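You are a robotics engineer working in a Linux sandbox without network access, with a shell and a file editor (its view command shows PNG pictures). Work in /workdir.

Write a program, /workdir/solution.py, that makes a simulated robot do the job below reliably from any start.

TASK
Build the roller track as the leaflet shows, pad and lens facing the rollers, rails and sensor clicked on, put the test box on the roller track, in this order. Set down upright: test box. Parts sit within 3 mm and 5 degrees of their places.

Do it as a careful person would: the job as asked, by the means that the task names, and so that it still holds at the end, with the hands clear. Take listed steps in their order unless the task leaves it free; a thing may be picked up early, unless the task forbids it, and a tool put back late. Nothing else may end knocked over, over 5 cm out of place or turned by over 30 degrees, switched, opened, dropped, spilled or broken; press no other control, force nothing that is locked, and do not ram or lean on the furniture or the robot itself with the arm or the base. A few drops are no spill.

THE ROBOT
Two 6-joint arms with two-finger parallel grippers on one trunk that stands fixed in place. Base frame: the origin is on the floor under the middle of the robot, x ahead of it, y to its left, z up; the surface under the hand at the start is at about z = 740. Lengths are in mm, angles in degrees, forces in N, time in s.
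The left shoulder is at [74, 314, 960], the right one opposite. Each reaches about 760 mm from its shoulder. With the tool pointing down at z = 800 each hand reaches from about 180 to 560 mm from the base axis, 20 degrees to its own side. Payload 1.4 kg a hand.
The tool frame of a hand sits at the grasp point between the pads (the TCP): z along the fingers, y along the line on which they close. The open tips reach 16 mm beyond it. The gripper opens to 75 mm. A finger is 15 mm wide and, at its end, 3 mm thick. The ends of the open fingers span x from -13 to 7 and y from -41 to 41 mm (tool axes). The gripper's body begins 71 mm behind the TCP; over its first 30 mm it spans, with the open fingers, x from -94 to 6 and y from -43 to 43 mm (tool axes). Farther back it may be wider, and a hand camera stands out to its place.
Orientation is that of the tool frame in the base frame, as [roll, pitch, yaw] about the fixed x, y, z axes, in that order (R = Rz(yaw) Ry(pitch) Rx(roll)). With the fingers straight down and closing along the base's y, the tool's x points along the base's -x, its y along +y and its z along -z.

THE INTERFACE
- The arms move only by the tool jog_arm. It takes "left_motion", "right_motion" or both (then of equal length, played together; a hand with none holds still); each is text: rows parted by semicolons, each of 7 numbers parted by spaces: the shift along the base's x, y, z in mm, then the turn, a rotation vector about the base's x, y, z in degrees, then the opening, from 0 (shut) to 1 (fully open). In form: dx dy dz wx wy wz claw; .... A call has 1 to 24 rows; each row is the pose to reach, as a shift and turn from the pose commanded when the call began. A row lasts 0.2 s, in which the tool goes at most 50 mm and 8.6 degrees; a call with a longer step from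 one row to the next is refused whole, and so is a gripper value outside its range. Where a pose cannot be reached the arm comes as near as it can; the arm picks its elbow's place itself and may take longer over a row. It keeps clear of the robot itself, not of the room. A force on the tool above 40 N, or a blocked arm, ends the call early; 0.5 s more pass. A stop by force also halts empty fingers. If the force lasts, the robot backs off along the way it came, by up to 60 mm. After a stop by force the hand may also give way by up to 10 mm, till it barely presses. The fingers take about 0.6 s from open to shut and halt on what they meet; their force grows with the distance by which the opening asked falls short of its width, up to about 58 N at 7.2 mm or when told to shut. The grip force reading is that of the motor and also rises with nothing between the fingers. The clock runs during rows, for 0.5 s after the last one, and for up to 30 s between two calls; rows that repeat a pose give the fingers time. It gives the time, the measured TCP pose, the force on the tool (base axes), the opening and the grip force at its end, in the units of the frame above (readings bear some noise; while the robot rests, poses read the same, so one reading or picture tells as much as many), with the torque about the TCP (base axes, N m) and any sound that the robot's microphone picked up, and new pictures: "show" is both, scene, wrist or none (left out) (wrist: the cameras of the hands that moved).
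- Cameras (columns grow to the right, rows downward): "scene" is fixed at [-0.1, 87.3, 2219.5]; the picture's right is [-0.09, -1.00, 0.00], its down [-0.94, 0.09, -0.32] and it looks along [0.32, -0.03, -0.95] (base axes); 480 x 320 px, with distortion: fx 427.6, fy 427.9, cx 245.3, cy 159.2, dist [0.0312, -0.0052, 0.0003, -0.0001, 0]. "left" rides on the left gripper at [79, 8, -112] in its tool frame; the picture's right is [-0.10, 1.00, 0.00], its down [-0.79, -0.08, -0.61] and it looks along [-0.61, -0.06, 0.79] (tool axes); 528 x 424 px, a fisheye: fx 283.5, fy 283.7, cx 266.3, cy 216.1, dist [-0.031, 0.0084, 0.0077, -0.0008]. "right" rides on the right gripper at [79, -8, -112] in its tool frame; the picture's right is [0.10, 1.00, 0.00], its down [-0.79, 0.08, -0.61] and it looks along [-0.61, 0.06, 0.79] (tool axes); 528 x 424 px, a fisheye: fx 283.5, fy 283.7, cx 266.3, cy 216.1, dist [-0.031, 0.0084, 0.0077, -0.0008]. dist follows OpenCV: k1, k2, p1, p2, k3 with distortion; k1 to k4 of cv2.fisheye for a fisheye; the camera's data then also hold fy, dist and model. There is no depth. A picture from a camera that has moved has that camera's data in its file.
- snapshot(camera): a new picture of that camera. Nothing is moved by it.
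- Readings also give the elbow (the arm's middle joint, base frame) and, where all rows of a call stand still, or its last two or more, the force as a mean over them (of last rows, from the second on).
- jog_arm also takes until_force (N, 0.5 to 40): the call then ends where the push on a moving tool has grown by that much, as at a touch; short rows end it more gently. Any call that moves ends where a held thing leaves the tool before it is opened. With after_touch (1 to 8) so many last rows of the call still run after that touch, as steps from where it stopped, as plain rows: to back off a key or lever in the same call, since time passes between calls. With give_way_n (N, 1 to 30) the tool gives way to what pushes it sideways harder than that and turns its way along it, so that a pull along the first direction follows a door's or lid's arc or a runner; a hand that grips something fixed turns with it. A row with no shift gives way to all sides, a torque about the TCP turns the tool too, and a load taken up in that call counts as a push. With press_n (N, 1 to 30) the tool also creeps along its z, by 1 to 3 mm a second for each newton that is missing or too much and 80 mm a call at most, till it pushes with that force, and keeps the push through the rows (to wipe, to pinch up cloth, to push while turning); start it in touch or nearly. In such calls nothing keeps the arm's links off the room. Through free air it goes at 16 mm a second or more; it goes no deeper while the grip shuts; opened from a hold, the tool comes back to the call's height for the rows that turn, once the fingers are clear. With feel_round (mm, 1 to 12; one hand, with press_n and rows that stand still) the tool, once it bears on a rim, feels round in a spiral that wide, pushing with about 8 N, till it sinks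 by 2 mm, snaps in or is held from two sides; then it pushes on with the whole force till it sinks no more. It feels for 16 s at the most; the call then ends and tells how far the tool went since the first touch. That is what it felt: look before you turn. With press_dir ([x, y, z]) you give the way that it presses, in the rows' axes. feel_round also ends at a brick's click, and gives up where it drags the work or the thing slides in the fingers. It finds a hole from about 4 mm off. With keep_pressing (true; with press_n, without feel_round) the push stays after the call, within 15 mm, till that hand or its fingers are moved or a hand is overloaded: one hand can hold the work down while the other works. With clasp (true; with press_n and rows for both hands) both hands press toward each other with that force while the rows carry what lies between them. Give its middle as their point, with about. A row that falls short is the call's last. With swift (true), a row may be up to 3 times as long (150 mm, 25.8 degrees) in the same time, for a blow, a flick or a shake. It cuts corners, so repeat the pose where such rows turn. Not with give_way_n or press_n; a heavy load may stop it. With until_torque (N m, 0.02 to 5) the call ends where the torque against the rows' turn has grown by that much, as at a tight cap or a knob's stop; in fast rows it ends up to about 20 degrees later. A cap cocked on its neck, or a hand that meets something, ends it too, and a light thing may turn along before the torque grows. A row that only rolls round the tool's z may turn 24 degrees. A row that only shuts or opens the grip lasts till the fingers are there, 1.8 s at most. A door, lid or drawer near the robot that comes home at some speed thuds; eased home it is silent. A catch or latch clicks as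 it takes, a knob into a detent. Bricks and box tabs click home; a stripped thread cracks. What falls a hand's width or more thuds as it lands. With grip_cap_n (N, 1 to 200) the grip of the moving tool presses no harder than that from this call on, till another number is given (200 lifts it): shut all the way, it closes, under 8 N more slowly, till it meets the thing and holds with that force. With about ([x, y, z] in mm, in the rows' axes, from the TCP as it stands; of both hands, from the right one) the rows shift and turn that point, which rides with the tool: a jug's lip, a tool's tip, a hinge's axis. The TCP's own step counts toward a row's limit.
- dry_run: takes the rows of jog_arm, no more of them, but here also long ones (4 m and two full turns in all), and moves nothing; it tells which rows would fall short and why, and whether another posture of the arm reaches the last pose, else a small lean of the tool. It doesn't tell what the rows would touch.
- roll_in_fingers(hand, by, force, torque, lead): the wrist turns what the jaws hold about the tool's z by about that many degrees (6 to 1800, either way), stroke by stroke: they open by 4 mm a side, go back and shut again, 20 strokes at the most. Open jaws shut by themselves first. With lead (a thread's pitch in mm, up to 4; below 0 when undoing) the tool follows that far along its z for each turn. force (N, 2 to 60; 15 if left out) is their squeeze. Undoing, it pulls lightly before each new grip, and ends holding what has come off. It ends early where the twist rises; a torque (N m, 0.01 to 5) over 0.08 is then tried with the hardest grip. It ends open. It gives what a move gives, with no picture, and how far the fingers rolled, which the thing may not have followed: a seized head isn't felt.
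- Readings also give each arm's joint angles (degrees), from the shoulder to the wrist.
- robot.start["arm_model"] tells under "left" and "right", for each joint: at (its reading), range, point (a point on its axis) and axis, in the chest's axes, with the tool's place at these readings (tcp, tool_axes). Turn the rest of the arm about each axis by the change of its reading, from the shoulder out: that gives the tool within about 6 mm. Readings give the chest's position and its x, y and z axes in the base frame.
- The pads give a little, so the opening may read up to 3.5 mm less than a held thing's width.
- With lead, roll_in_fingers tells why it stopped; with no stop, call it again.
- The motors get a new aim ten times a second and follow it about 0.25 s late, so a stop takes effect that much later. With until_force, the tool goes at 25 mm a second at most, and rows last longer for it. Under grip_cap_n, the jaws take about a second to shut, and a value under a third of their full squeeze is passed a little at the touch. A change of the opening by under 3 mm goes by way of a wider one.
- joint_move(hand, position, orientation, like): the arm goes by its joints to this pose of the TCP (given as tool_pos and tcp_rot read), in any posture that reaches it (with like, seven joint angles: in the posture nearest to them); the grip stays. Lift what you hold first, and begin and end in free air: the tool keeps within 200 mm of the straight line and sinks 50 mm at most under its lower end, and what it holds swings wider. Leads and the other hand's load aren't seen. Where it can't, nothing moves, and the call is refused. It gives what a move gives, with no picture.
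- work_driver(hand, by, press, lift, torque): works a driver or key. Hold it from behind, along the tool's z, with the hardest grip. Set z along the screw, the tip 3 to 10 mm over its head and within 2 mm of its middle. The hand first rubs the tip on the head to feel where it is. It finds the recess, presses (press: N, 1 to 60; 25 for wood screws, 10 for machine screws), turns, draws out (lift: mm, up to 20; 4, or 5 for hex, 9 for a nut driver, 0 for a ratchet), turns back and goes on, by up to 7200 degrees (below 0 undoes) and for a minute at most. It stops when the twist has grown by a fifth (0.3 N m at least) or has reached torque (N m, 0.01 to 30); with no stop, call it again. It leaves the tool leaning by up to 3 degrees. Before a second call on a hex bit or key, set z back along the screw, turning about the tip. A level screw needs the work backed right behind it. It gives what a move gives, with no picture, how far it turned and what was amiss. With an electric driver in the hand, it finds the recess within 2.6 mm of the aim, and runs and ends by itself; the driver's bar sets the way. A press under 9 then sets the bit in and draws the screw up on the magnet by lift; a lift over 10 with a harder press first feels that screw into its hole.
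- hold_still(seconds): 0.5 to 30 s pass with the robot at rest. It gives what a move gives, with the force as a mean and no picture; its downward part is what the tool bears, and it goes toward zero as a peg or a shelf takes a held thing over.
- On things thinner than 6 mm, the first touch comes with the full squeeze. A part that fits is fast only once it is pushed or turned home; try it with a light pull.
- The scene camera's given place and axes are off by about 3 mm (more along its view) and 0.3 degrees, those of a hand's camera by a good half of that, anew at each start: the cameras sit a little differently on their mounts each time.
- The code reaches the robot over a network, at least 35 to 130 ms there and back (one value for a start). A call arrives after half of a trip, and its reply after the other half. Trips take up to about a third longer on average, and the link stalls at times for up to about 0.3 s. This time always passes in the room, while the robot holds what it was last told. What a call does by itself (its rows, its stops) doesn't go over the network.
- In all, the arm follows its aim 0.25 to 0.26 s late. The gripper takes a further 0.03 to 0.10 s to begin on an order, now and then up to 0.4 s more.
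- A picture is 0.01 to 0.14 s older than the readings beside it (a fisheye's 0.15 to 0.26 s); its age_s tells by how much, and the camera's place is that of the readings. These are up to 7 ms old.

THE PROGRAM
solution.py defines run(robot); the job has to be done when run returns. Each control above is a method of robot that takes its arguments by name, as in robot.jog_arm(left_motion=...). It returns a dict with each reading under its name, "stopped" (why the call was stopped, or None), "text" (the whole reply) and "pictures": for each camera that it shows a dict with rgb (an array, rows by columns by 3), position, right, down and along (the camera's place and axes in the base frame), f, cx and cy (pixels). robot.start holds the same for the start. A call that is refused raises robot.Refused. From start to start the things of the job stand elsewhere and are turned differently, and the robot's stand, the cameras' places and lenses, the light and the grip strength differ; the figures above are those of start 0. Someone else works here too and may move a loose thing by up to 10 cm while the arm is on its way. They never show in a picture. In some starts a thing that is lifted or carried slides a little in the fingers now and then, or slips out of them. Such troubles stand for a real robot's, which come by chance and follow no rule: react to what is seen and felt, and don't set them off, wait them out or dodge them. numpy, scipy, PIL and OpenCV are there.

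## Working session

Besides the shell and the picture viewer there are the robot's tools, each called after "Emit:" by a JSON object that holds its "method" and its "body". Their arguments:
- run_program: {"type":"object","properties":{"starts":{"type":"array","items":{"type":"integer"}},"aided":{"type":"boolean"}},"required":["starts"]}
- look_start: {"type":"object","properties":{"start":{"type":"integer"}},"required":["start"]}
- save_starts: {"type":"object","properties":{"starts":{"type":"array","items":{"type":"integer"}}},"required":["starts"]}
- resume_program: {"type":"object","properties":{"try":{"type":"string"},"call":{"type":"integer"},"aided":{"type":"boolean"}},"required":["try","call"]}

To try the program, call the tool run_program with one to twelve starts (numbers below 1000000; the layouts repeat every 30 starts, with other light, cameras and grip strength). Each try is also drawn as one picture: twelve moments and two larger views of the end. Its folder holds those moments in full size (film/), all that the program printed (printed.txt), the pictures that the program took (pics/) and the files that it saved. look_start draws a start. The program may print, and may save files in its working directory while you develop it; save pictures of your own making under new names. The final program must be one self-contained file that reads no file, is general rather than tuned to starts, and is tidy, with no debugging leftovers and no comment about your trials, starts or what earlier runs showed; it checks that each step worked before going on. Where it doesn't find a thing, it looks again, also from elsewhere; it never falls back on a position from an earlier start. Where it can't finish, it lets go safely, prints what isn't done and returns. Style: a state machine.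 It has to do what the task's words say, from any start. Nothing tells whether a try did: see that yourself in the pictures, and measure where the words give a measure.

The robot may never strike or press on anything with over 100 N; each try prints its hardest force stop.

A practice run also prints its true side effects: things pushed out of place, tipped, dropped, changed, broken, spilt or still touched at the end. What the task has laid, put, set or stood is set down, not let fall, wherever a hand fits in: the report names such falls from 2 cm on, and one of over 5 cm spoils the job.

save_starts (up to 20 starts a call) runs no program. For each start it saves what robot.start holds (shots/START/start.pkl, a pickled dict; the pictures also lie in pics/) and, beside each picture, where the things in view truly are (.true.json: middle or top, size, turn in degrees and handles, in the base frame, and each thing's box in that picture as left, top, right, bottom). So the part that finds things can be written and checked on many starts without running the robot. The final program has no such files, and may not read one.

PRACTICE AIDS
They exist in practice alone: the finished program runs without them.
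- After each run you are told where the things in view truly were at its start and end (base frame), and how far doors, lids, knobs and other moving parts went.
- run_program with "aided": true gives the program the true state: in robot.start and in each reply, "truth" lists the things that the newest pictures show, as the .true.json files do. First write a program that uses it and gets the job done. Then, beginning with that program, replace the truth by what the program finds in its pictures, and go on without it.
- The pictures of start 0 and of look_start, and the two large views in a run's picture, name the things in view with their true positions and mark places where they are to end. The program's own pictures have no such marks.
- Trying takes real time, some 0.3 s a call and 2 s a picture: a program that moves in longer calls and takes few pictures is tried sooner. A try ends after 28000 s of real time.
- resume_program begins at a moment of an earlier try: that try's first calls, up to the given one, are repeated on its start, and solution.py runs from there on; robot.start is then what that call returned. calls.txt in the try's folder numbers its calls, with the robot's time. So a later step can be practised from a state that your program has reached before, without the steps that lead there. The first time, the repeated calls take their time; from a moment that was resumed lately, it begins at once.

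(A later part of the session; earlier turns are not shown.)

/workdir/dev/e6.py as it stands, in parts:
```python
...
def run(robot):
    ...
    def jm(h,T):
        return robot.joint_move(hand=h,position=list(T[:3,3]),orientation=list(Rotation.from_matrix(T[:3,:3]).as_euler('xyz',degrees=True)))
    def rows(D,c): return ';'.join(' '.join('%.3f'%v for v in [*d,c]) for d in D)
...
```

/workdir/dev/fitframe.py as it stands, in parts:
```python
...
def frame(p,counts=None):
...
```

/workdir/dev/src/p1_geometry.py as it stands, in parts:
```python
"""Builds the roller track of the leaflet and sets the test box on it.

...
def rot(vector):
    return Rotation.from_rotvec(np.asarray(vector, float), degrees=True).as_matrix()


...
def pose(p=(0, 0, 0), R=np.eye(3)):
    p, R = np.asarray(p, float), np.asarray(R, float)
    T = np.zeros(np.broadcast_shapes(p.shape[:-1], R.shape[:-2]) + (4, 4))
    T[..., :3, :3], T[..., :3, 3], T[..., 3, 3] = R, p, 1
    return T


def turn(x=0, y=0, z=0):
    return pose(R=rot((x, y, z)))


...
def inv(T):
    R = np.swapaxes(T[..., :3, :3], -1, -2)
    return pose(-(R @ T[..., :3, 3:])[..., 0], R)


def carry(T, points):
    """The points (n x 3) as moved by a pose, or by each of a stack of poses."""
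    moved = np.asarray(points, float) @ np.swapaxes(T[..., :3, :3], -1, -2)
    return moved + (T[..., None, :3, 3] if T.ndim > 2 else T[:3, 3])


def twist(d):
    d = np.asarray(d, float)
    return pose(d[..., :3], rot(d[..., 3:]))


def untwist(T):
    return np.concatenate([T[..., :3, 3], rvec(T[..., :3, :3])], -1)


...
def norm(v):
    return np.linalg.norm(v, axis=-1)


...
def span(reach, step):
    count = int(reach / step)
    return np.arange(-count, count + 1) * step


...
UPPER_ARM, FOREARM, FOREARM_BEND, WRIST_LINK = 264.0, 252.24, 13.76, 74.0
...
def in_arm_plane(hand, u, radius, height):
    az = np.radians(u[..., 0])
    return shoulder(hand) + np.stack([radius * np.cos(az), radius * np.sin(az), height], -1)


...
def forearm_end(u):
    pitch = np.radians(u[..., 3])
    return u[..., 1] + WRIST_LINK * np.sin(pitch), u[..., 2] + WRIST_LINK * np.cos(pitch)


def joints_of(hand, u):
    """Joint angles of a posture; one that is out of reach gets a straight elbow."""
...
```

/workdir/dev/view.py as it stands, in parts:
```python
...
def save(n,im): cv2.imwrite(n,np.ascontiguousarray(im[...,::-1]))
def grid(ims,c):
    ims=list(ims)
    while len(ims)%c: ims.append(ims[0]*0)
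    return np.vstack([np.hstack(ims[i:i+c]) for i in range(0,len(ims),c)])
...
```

View /tmp/a.png

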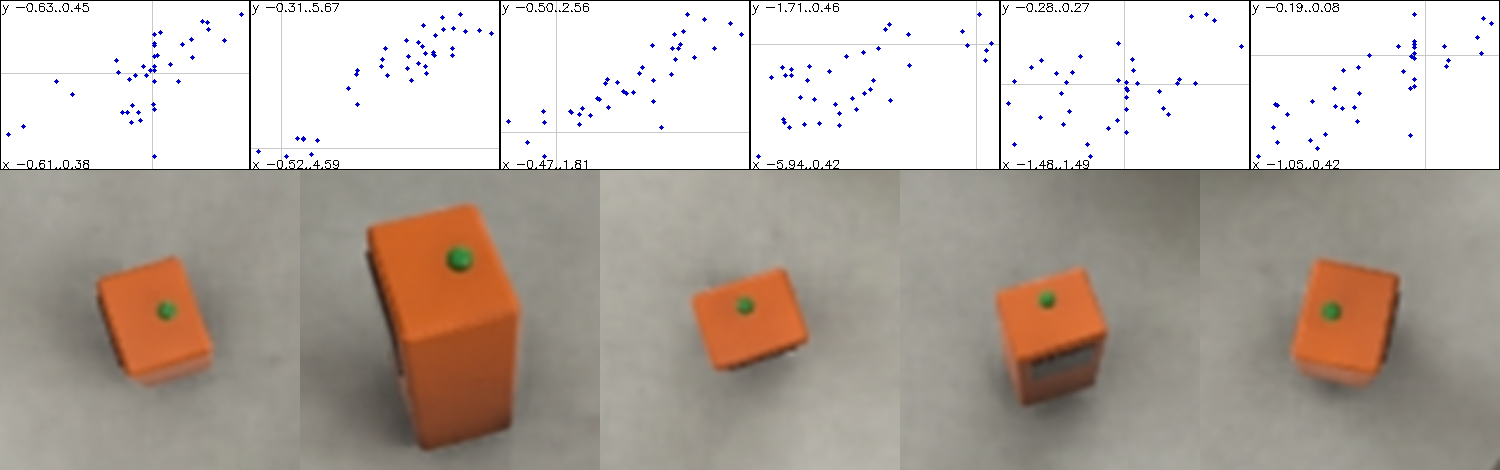

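```bash
cd /workdir/dev
cat > src/p2_models.py <<'E'


# ---------------------------------------------------------------------------------------------
# Models. The frame's x runs along the track toward the end stop, its y toward the sensor post.
# A part's origin is its middle; built in, its axes are those of the frame.
# ---------------------------------------------------------------------------------------------

def box_edges(box, skip=()):
    """The edges of a box (x0, x1, y0, y1, z0, z1), less those of the faces in skip, such as 'z0'."""
    limits = np.reshape(box, (3, 2)).astype(float)
    edges = []
    for axis in range(3):
        i, j = (axis + 1) % 3, (axis + 2) % 3
        for m, n in ((0, 0), (0, 1), (1, 0), (1, 1)):
            if f'{"xyz"[i]}{m}' not in skip and f'{"xyz"[j]}{n}' not in skip:
                ends = np.zeros((2, 3))
                ends[:, axis], ends[:, i], ends[:, j] = limits[axis], limits[i, m], limits[j, n]
                edges.append(ends)
    return edges


def centred(x, y, z):
    return -x, x, -y, y, -z, z


class Shape:
    """A body as a camera sees it: boxes and cylinders that hide things, and the edges that show.

    A cylinder is (axis, middle, radius, half length), a ring is (axis, middle, radius).
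    """

    def __init__(self, boxes=(), cylinders=(), lines=(), rings=(), step=2.5):
        self.boxes = np.sort(np.array(boxes, float).reshape(-1, 3, 2), axis=2)
        self.cylinders = [(axis, np.array(middle, float), radius, half) for axis, middle, radius, half in cylinders]
        points, tangents = [np.zeros((0, 3))], [np.zeros((0, 3))]
        for a, b in np.array(lines, float):
            count = max(1, round(norm(b - a) / step))
            points.append(a + np.outer((np.arange(count) + 0.5) / count, b - a))
            tangents.append(np.tile((b - a) / norm(b - a), (count, 1)))
        for axis, middle, radius in rings:
            angle = np.linspace(0, 2 * np.pi, max(12, round(2 * np.pi * radius / step)), endpoint=False)[:, None]
            e1, e2 = np.eye(3)[(axis + 1) % 3], np.eye(3)[(axis + 2) % 3]
            points.append(middle + radius * (np.cos(angle) * e1 + np.sin(angle) * e2))
            tangents.append(np.cos(angle) * e2 - np.sin(angle) * e1)
        self.points, self.tangents = np.vstack(points), np.vstack(tangents)

    @classmethod
    def union(cls, members):
        """One shape from pairs of a shape and its offset."""
        whole = cls()
        whole.boxes = np.vstack([s.boxes + np.reshape(at, (3, 1)) for s, at in members])
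        whole.cylinders = [(a, middle + at, r, h) for s, at in members for a, middle, r, h in s.cylinders]
        whole.points = np.vstack([s.points + at for s, at in members])
        whole.tangents = np.vstack([s.tangents for s, _ in members])
        return whole

    def outline(self, eye):
        """Edge points and their directions, with the cylinders' silhouettes as seen from eye."""
        points, tangents = [self.points], [self.tangents]
        for axis, middle, radius, half in self.cylinders:
            along = np.eye(3)[axis]
            toward = (eye - middle) * (1 - along)
            ratio = min(radius / norm(toward), 0.99)
            toward /= norm(toward)
            count = max(2, round(half / 1.5))
            line = middle + radius * ratio * toward + np.outer((2 * np.arange(count) + 1) / count - 1, half * along)
            side = radius * np.sqrt(1 - ratio ** 2) * np.cross(along, toward)
            points += [line + side, line - side]
            tangents.append(np.tile(along, (2 * count, 1)))
        return np.vstack(points), np.vstack(tangents)

    def hides(self, eye, points, grow=-0.15):
        """Which of the points lie behind the body."""
        ray = points - eye
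        ray[np.abs(ray) < 1e-9] = 1e-9
        end = 1 - 0.3 / norm(ray)
        a = (self.boxes[:, :, 0] - grow - eye) / ray[:, None]
        b = (self.boxes[:, :, 1] + grow - eye) / ray[:, None]
        enter, leave = np.minimum(a, b).max(2), np.maximum(a, b).min(2)
        hidden = ((enter < leave) & (enter < end[:, None]) & (leave > 0)).any(1)
        for axis, middle, radius, half in self.cylinders:
            origin, across = eye - middle, [(axis + 1) % 3, (axis + 2) % 3]
            square, mixed = (ray[:, across] ** 2).sum(1), ray[:, across] @ origin[across]
            root = mixed ** 2 - square * (origin[across] @ origin[across] - (radius + grow) ** 2)
            root = np.sqrt(np.maximum(root, 0))
            a, b = (-half - grow - origin[axis]) / ray[:, axis], (half + grow - origin[axis]) / ray[:, axis]
            enter = np.maximum((-mixed - root) / square, np.minimum(a, b))
            leave = np.minimum((root - mixed) / square, np.maximum(a, b))
            hidden |= (enter < leave) & (enter < end) & (leave > 0)
        return hidden


SLOT_X = (np.arange(7) - 3) * 42.0
BRAKE_SLOT = 5
PLATE_TOP, AXLE_HEIGHT, CRADLE_AXLE_HEIGHT = 57.5, 43.5, 26.0


def slotted_wall(x0, x1, y0, y1, z0, top, slots, chamfer):
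    """Boxes and edges of a wall along x with slots (x, half width, bottom) cut into its top."""
    boxes, start = [], x0
    corners, skipped = [(x0, z0), (x0, top)], []
    for x, half, bottom in slots:
        boxes += [(start, x - half, y0, y1, z0, top - chamfer / 2), (x - half, x + half, y0, y1, z0, bottom)]
        start = x + half
        skipped += [len(corners), len(corners) + 4]
        corners += [(x - half - chamfer, top), (x - half, top - chamfer), (x - half, bottom),
                    (x + half, bottom), (x + half, top - chamfer), (x + half + chamfer, top)]
    boxes.append((start, x1, y0, y1, z0, top - chamfer / 2))
    corners += [(x1, top), (x1, z0)]
    lines = [[(x, y0, z), (x, y1, z)] for x, z in corners]
    for y in (y0, y1):
        lines += [[(a[0], y, a[1]), (b[0], y, b[1])]
                  for i, (a, b) in enumerate(zip(corners, corners[1:])) if i not in skipped]
    return boxes, lines


def frame_shape():
    boxes, lines, cylinders, rings = [], [], [], []
    slots = [(x, 4.4, 39.5) for x in SLOT_X] + [(161, 7.6, 27.5)]
    for s in (1, -1):
        wall, edges = slotted_wall(-156, 187, 62 * s, 72 * s, 1, PLATE_TOP, slots, 1.5)
        flange = (-156, 187, 72 * s, 86.6 * s, 0, 2.5)
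        boxes += wall + [flange]
        lines += edges + box_edges(flange, ['y0', 'z0']) + [[(-156, 62 * s, 1), (187, 62 * s, 1)]]
        cylinders += [(2, (x, 67 * s, 64.2), 2.9, 6.7) for x in (-105, 105)]
        rings += [(2, (x, 67 * s, 70.9), 2.9) for x in (-105, 105)]
    for box, skip in (((-150.8, -135.6, -62, 62, 1, 16.7), ['y0', 'y1']), ((127.2, 142.4, -62, 62, 1, 16.7), ['y0', 'y1']),
                      ((49.4, 76.7, 87.3, 112.5, 0, 57.2), ['z0']), ((59.3, 66.7, 96.3, 103.7, 57.2, 68.2), [])):
        boxes.append(box)
        lines += box_edges(box, skip)
    return Shape(boxes, cylinders, lines, rings)


def cradle_shape():
    base = (-145, 145, -78, 78, 0, 7)
    boxes, lines = [base], box_edges(base)
    for s in (1, -1):
        wall, edges = slotted_wall(-145, 145, 62 * s, 72 * s, 7, 29, [(x, 4.5, 22) for x in SLOT_X], 0.01)
        boxes, lines = boxes + wall, lines + [e for e in edges if e[0][2] > 28.995 or e[1][2] > 28.995]
    return Shape(boxes, lines=lines, step=3)


def roller_shape():
    ends = (1, -1)
    return Shape(cylinders=[(1, (0, 0, 0), 12.5, 58)] + [(1, (0, 65 * s, 0), 4, 7) for s in ends],
                 rings=[(1, (0, y * s, 0), radius) for s in ends for y, radius in ((58, 12.3), (72, 3.9))])


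def block_shape(half, extra=None, rings=(), step=2.5):
    boxes = [centred(*half)] + ([extra] if extra else [])
    return Shape(boxes, lines=[edge for box in boxes for edge in box_edges(box)], rings=rings, step=step)


class Kind:
    """What is known beforehand about one sort of part.

    half: half its size. solids: rounded boxes (middle, half size, radius) to keep clear of.
    grips: (closing axis, grip point, width, cost). turns: the turns that leave it as it was.
    marks: (colour, points) that tell its front from its back. entry: how far it sinks into its seat.
    """

    def __init__(self, name, colour, half, shape, grips, entry, turns=(0, 180), solids=None, marks=(),
                 gap=10.0, squeeze=200, click=False):
        self.name, self.colour, self.half, self.shape = name, colour, np.array(half, float), shape
        self.grips, self.entry, self.marks = grips, entry, marks
        self.gap, self.squeeze, self.click = gap, squeeze, click
        self.turns = [turn(z=angle) for angle in turns]
        self.solids = solids or [((0, 0, 0), half, 0)]
        self.round = solids is not None


def roller_kind(name, colour):
    return Kind(name, colour, (12.5, 72, 12.5), roller_shape(), entry=18, gap=5.5,
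                grips=[(0, (0, y, 3), 25, abs(y) / 10) for y in (0, -22, 22)],
                solids=[((0, 0, 0), (0, 49, 0), 12.5), ((0, 0, 0), (0, 68, 0), 4)])


ROLLER = roller_kind('track roller', 'grey')
BRAKE = roller_kind('brake roller', 'blue')
RAIL = Kind('guide rail', 'blue', (142.5, 7, 13), entry=13.5, click=True,
            shape=block_shape((142.3, 7, 13), rings=[(2, (x, 0, 13), 3.3) for x in (-105, 105)], step=2),
            grips=[(1, (x, 0, 8), 14, cost) for x, cost in ((0, 1), (-30, 0), (30, 0), (-60, 6), (60, 6))])
STOP = Kind('end stop', 'yellow', (7, 76, 31), entry=30, turns=[0],
            shape=block_shape((6.8, 75.5, 31), (-10.8, -6.8, -44, 44, -1, 25)),
            grips=[(0, (-2, y, 21), 18, abs(y) / 10) for y in (0, -25, 25)],
            marks=[('dark', grid([-11], span(36, 9), [4, 12, 20])), ('dark', grid([-9], span(36, 3), [25.1]))])
SENSOR = Kind('photo sensor', 'orange', (11, 9, 25), entry=11, turns=[0], click=True,
              shape=block_shape((10.6, 8.8, 25), rings=[(2, (0, 3, 26), 1.8)], step=1.2),
              grips=[(0, (0, 0, 15), 22, 0), (1, (0, -0.5, 15), 19, 6)],
              marks=[('green', grid(span(0.8, 0.8), 3 + span(0.8, 0.8), [26]))])
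BOX = Kind('test box', 'brown', (65, 27.5, 35), entry=0, squeeze=30, shape=block_shape((64.6, 27.2, 35), step=3),
           grips=[(1, (x, 0, 19), 55, abs(x) / 3) for x in (0, -20, 20)])
FRAME, CRADLE = frame_shape(), cradle_shape()

FRAME_SOLIDS = ([((15.5, y, 29), (171.5, 5, 28.7), 0) for y in (-67, 67)]
                + [((x, y, 58), (0, 0, 10.5), 3) for x in (-105, 105) for y in (-67, 67)]
                + [((x, 0, 8), (8, 62, 8.5), 0) for x in (-143, 135)]
                + [((63, 100, 29), (14, 12.5, 28.5), 0), ((63, 100, 63), (4, 4, 5.5), 0)])
CRADLE_SOLIDS = [((0, 0, 3.5), (145, 78, 3.5), 0)] + [((0, y, 14.5), (145, 5, 14.5), 0) for y in (-67, 67)]


def leaflet_steps():
    """The leaflet's order of work: each step is a kind of part and its seats in the frame."""
    return [(ROLLER, [pose((x, 0, AXLE_HEIGHT)) for x in np.delete(SLOT_X, BRAKE_SLOT)]),
            (BRAKE, [pose((SLOT_X[BRAKE_SLOT], 0, AXLE_HEIGHT))]),
            (RAIL, [pose((0, y, PLATE_TOP + 13)) for y in (67, -67)]),
            (STOP, [pose((161, 0, 58.5))]),
            (SENSOR, [pose((63, 100, 82.3))]),
            (BOX, [pose((0, 0, 91))])]


# The gripper, in tool axes. A finger's section is (z, thickness, x of its back edge).
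FINGER = np.array([(16, 3.0, -6), (14, 3.1, -6.1), (8, 4.15, -13.2), (0, 5.6, -21.1), (-10, 7.3, -29.1),
                   (-22, 12.1, -39.1), (-34, 17.1, -49.1), (-46, 22.1, -62), (-58, 24.5, -88)])
FINGER_FRONT, FULL_OPENING = 6.5, 75.0
MOUNT = {'left': pose((79, 7.8, -111.7), rot((-28.46, -31.37, 91.74))),
         'right': pose((79, -7.8, -111.7), rot((-30.58, -27.71, 81.06)))}


def gripper_balls(opening):
    """Balls (x, y, z, radius) that fill the gripper."""
    balls = []
    for z in (14.5, 11, 7, 2, -4, -11, -19, -28, -38, -48):
        thick, back = (np.interp(-z, -FINGER[:, 0], FINGER[:, i]) for i in (1, 2))
        y = opening / 2 + 0.04 * (16 - z) + thick / 2
        for x in np.linspace(back + thick / 2, FINGER_FRONT - thick / 2, 4 if z > 5 or z < -30 else 5):
            balls += [(x, y, z, thick / 2), (x, -y, z, thick / 2)]
    balls += [(x, y, -72, 17) for x in (-79, -56, -32, -9) for y in (-35, 0, 35)]
    balls += [(-44, 0, z, 33) for z in (-100, -130, -166)]
    balls += [(x, 0, -120, 15) for x in (5, 30, 55)] + [(85, 0, -120, 25)]
    return np.array(balls)


def arm_balls(hand, u):
    """Balls that fill the wrist and the forearm, for a stack of postures."""
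    pitch, lean = np.radians(u[:, 3]), np.radians(joints_of(hand, u)[:, 1])
    end, elbow = np.array(forearm_end(u)), np.array([20 + UPPER_ARM * np.sin(lean), UPPER_ARM * np.cos(lean)])
    motor = np.array([u[:, 1] + 65 * np.cos(pitch), u[:, 2] - 65 * np.sin(pitch)])
    middles = [motor] + [end + (elbow - end) * part for part in (0, 0.25, 0.5)]
    return np.stack([in_arm_plane(hand, u, *m) for m in middles], 1), np.array([36, 45, 45, 45])
E
cat > src/p3_vision.py <<'E'


# ---------------------------------------------------------------------------------------------
# Edge fitting. M is always the pose of a shape in the camera's axes.
# ---------------------------------------------------------------------------------------------

def sample(image, uv):
    uv = np.asarray(uv, np.float32)
    return cv2.remap(image, uv[..., 0], uv[..., 1], cv2.INTER_LINEAR, borderMode=cv2.BORDER_REPLICATE)


class View:
    """A picture, its camera, and a mask of the pixels that the robot does not cover."""

    def __init__(self, picture):
        self.rgb = np.ascontiguousarray(picture['rgb'])
        self.smooth = cv2.GaussianBlur(self.rgb.astype(np.float32), (0, 0), 0.6)
        self.focal = np.array([picture['f'], picture.get('fy', picture['f'])])
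        self.centre = np.array([picture['cx'], picture['cy']])
        self.bend, self.fisheye = np.asarray(picture['dist'], float), picture.get('model') == 'fisheye'
        U, _, Vt = np.linalg.svd(np.array([picture['right'], picture['down'], picture['along']], float).T)
        self.T = pose(picture['position'], U @ Vt)
        self.free = np.ones(self.rgb.shape[:2], np.uint8)
        if self.fisheye:
            rows, columns = np.indices(self.free.shape)
            self.free[np.hypot(columns - self.centre[0], rows - self.centre[1]) > 1.02 * self.focal[0]] = 0

    def project(self, P):
        k = self.bend
        if self.fisheye:
            radius = np.maximum(np.hypot(P[..., 0], P[..., 1]), 1e-9)
            angle = np.minimum(np.arctan2(radius, P[..., 2]), 1.5)
            s = angle * angle
            scale = angle * (1 + s * (k[0] + s * (k[1] + s * (k[2] + s * k[3])))) / radius
            return P[..., :2] * scale[..., None] * self.focal + self.centre
        q = P[..., :2] / np.maximum(P[..., 2:], 1.0)
        s = np.minimum((q * q).sum(-1, keepdims=True), 2.0)
        skew = 2 * q * (q @ k[[3, 2]])[..., None] + s * k[[3, 2]]
        return (q * (1 + s * (k[0] + s * (k[1] + s * k[4]))) + skew) * self.focal + self.centre

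    def pixels(self, points):
        """Where points of the base frame show."""
        return self.project(carry(inv(self.T), points))

    def sees(self, uv):
        height, width = self.free.shape
        u, v = np.rint(uv[..., 0]).astype(int), np.rint(uv[..., 1]).astype(int)
        inside = (u > 2) & (v > 2) & (u < width - 3) & (v < height - 3)
        return inside & (self.free[np.clip(v, 0, height - 1), np.clip(u, 0, width - 1)] > 0)

    def cover(self, P, margin):
        """Takes the convex outline of points in camera axes out of the free pixels."""
        hull = cv2.convexHull(np.rint(np.clip(self.project(P), -2000, 2000)).astype(np.int32))
        cv2.fillConvexPoly(self.free, hull, 0)
        cv2.polylines(self.free, [hull], True, 0, 2 * margin + 1)

    def cover_gripper(self, hand, opening):
        to_camera = inv(MOUNT[hand])
        for side in (1, -1):
            sections = []
            for z, thick, back in FINGER:
                inner = opening / 2 + 0.04 * (16 - z)
                sections.append([(FINGER_FRONT, side * inner, z), (FINGER_FRONT, side * (inner + thick), z),
                                 (back, side * inner, z), (back, side * (inner + 3), z)])
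            sections.append([(x, y, -66) for x, y, _ in sections[-1]])
            for pair in zip(sections, sections[1:]):
                self.cover(carry(to_camera, np.vstack(pair)), 4)
        self.cover(carry(to_camera, grid([-94, 6], span(56, 8), [-61, -90, -140])), 4)


def visible_edges(view, shape, M, others=()):
    """The shape's edge points that show, their pixels and the edges' normals there."""
    eye = inv(M)[:3, 3]
    points, tangents = shape.outline(eye)
    P = carry(M, points)
    uv = view.project(P)
    step = view.project(P + 0.2 * tangents @ M[:3, :3].T) - uv
    keep = np.flatnonzero(view.sees(uv) & (norm(step) * norm(P) > 0.06 * view.focal[0]))
    keep = keep[~shape.hides(eye, points[keep])]
    for other, M_other in others:
        back = inv(M_other)
        keep = keep[~other.hides(back[:3, 3], carry(back, P[keep]), 1.0)]
    return points[keep], uv[keep], step[keep][:, ::-1] * [-1, 1] / norm(step[keep])[:, None]


def edges_near(view, uv, normal, reach):
    """Offsets and strengths of the picture's four strongest edges along each normal."""
    offsets = np.arange(-reach - 2, reach + 3.0)
    line = uv[:, None] + offsets[:, None] * normal[:, None]
    aside = 1.2 * normal[:, None, ::-1] * [1, -1]
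    profile = sum(sample(view.smooth, line + k * aside) for k in (-1, 0, 1)) / 3
    slope = np.sqrt(((profile[:, 2:] - profile[:, :-2]) ** 2).mean(2)) / 2
    a, b, c = slope[:, :-2], slope[:, 1:-1], slope[:, 2:]
    peaks = np.where((b >= a) & (b > c) & view.sees(line[:, 2:-2]), b, 0)
    places = offsets[2:-2] + 0.5 * (a - c) / np.minimum(a - 2 * b + c, -1e-6)
    best = np.argsort(-peaks, axis=1)[:, :4]
    return np.take_along_axis(places, best, 1), np.take_along_axis(peaks, best, 1)


def soft_match(offsets, strengths, sigma):
    weights = np.clip((strengths - 1.5) / 5, 0, 1) * np.exp(-0.5 * np.minimum((offsets / sigma) ** 2, 60))
    total = weights.sum(1)
    return (weights * offsets).sum(1) / np.maximum(total, 1e-9), total / (total + 0.15)


def edge_maps(view, blur):
    """Edge strength in eight directions."""
    gx, gy = cv2.Sobel(view.smooth, -1, 1, 0, scale=1 / 8), cv2.Sobel(view.smooth, -1, 0, 1, scale=1 / 8)
    xx, yy, xy = (gx * gx).mean(2), (gy * gy).mean(2), (gx * gy).mean(2)
    strength, angle = np.clip((np.sqrt(xx + yy) - 1.5) / 6, 0, 1) * view.free, np.arctan2(2 * xy, xx - yy)
    return np.stack([cv2.GaussianBlur((strength * np.cos(angle - k * np.pi / 4)).astype(np.float32), (0, 0), blur)
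                     for k in range(8)])


def direction_index(normal):
    return np.rint(np.arctan2(normal[..., 1], normal[..., 0]) * 8 / np.pi).astype(int) % 8


def search(view, shape, M, about, moves, others=(), count=3):
    """The best few poses among M moved by each twist in moves, taken in the axes of the pose about."""
    points, uv, normal = visible_edges(view, shape, M, others)
    if len(points) < 8:
        return []
    every = slice(None, None, len(points) // 300 + 1)
    points, uv, direction = points[every], uv[every], direction_index(normal[every])
    maps = edge_maps(view, 1.5)
    flow = (view.project(carry(about @ twist(0.1 * np.eye(6)) @ inv(about) @ M, points)) - uv) * 10
    u, v = (np.clip(uv[:, i] + 0.5 + moves @ flow[:, :, i], 0, maps.shape[2 - i] - 1).astype(np.int32) for i in (0, 1))
    score = maps[direction, v, u].mean(1)
    found = []
    for _ in range(count):
        best = score.argmax()
        found.append(about @ twist(moves[best]) @ inv(about) @ M)
        score[np.hypot(u[:, ::8] - u[best, ::8], v[:, ::8] - v[best, ::8]).mean(1) < 4] = -1
    return found


class Fit:
    """A shape's fitted pose M, the share of its edge points that found an edge, and their number."""

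    def __init__(self, M, share=0.0, count=0):
        self.M, self.share, self.count = M, share, count

    def good(self, share=0.5, count=25):
        return self.share >= share and self.share * self.count >= count


def refine(view, shape, M, expected, about, spread, others=(), sigmas=(3, 2, 1.4, 1, 0.7, 0.7)):
    """Pulls M onto the picture's edges. It may leave expected by spread, in the axes of about."""
    stiffness = np.diag(4 / np.asarray(spread, float) ** 2)
    fit = Fit(M)
    for sigma in sigmas:
        points, uv, normal = visible_edges(view, shape, M, others)
        if len(points) < 8:
            return Fit(M)
        offsets, strengths = edges_near(view, uv, normal, int(2.5 * sigma + 1.5))
        nudged = view.project(carry(about @ twist(0.01 * np.eye(6)) @ inv(about) @ M, points))
        J = ((nudged - uv) * normal).sum(-1).T / 0.01
        away, step = untwist(inv(about) @ M @ inv(expected) @ about), np.zeros(6)
        for _ in range(4):
            residual, weight = soft_match(offsets - (J @ step)[:, None], strengths, sigma)
            A = J.T * weight / (sigma + 0.5) ** 2
            step += np.linalg.solve(A @ J + stiffness, A @ residual - stiffness @ (away + step))
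        M = about @ twist(step) @ inv(about) @ M
        fit = Fit(M, weight.mean(), len(weight))
    return fit


def locate(view, shape, expected, about, spread, moves=None, others=()):
    """The best fit from the expected pose and, with moves, from a search around it."""
    starts = [expected] + (search(view, shape, expected, about, moves, others) if moves is not None else [])
    fits = [refine(view, shape, M, expected, about, spread, others) for M in starts]
    most = max(fit.count for fit in fits)
    return max(fits, key=lambda fit: fit.share * min(fit.count, 0.8 * most))
E
cat > /tmp/t.py <<'E'
import sys,pickle; sys.path[:0]=['/workdir/dev']
exec(''.join(open(f'/workdir/dev/src/{n}.py').read() for n in ('p1_geometry','p2_models','p3_vision')))
import view
np.set_printoptions(precision=2,suppress=True,linewidth=200)
print([ (o[0],{k:round(float(x),1) for k,x in o[1].items()}) for o in pickle.load(open('all.pkl','rb'))[0][3:]])
ims=[]
L=pickle.load(open('../runs/005_start24/log.pkl','rb'))
for l in L[6:12]:
    v=View(l[2]['pictures'][l[1]]); v.cover_gripper(l[1],l[3][l[1]+'_grip_width'])
    im=v.rgb.copy(); im[cv2.Canny(v.free*255,50,100)>0]=(255,0,0); ims.append(im[::-1,::-1])
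view.save('/tmp/a.png',view.grid(ims,3))
# shelf
D=[]
for s in (4,23): D+=pickle.load(open(f'../runs/007_start{s}/log.pkl','rb'))[2][:(1000 if s==4 else 0)]
T=np.array([d[0] for d in D]);bad=np.array(['short' in d[1] for d in D]);B=gripper_balls(75)
P=carry(T,B[:,:3]);res=[]
for fx in range(90,190,5):
  for top in range(780,1000,10):
    for wy in (350,400,450,500,550):
      d=np.abs(P-[fx-200,0,top-200])-[200,wy,200];d=(norm(np.maximum(d,0))+np.minimum(d.max(-1),0)-B[:,3]).min(1)
      res.append((((d<0)&~bad).sum()+3*((d>=0)&bad).sum(),((d>=0)&bad).sum(),fx,top,wy))
print(len(D),bad.sum(),[tuple(map(int,r)) for r in sorted(res)[:8]])
E
python3 /tmp/t.py 2>&1 | cut -c1-1800
```

```text
[('stop', {'w': 6.7, 'l': 75.2, 'h': 60.0, 't': 3.6, 'pl': 44.0, 'z0': 14.1, 'z1': 55.1}), ('sensor', {'l': 10.4, 'w': 8.8, 'h': 48.4, 'ly': 3.0, 'r': 1.8}), ('box', {'l': 64.4, 'w': 27.0, 'h': 68.0}), ('cradle', {'bx': 77.0, 'by': 145.3, 'bz': 5.6, 'xi': 62.2, 'xo': 72.0, 'wy': 144.3, 'sw': 2.2, 'sz': 22.0, 'h': 27.7, 'z': 24.4, 'r': 12.4, 'l': 57.6, 'al': 71.6, 'ar': 3.4})]
300 96 [(42, 9, 165, 860, 450), (44, 11, 170, 850, 450), (45, 13, 165, 850, 450), (46, 9, 165, 860, 500), (46, 9, 170, 860, 450), (49, 13, 165, 850, 500), (50, 10, 175, 850, 450), (50, 13, 160, 860, 450)]
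```

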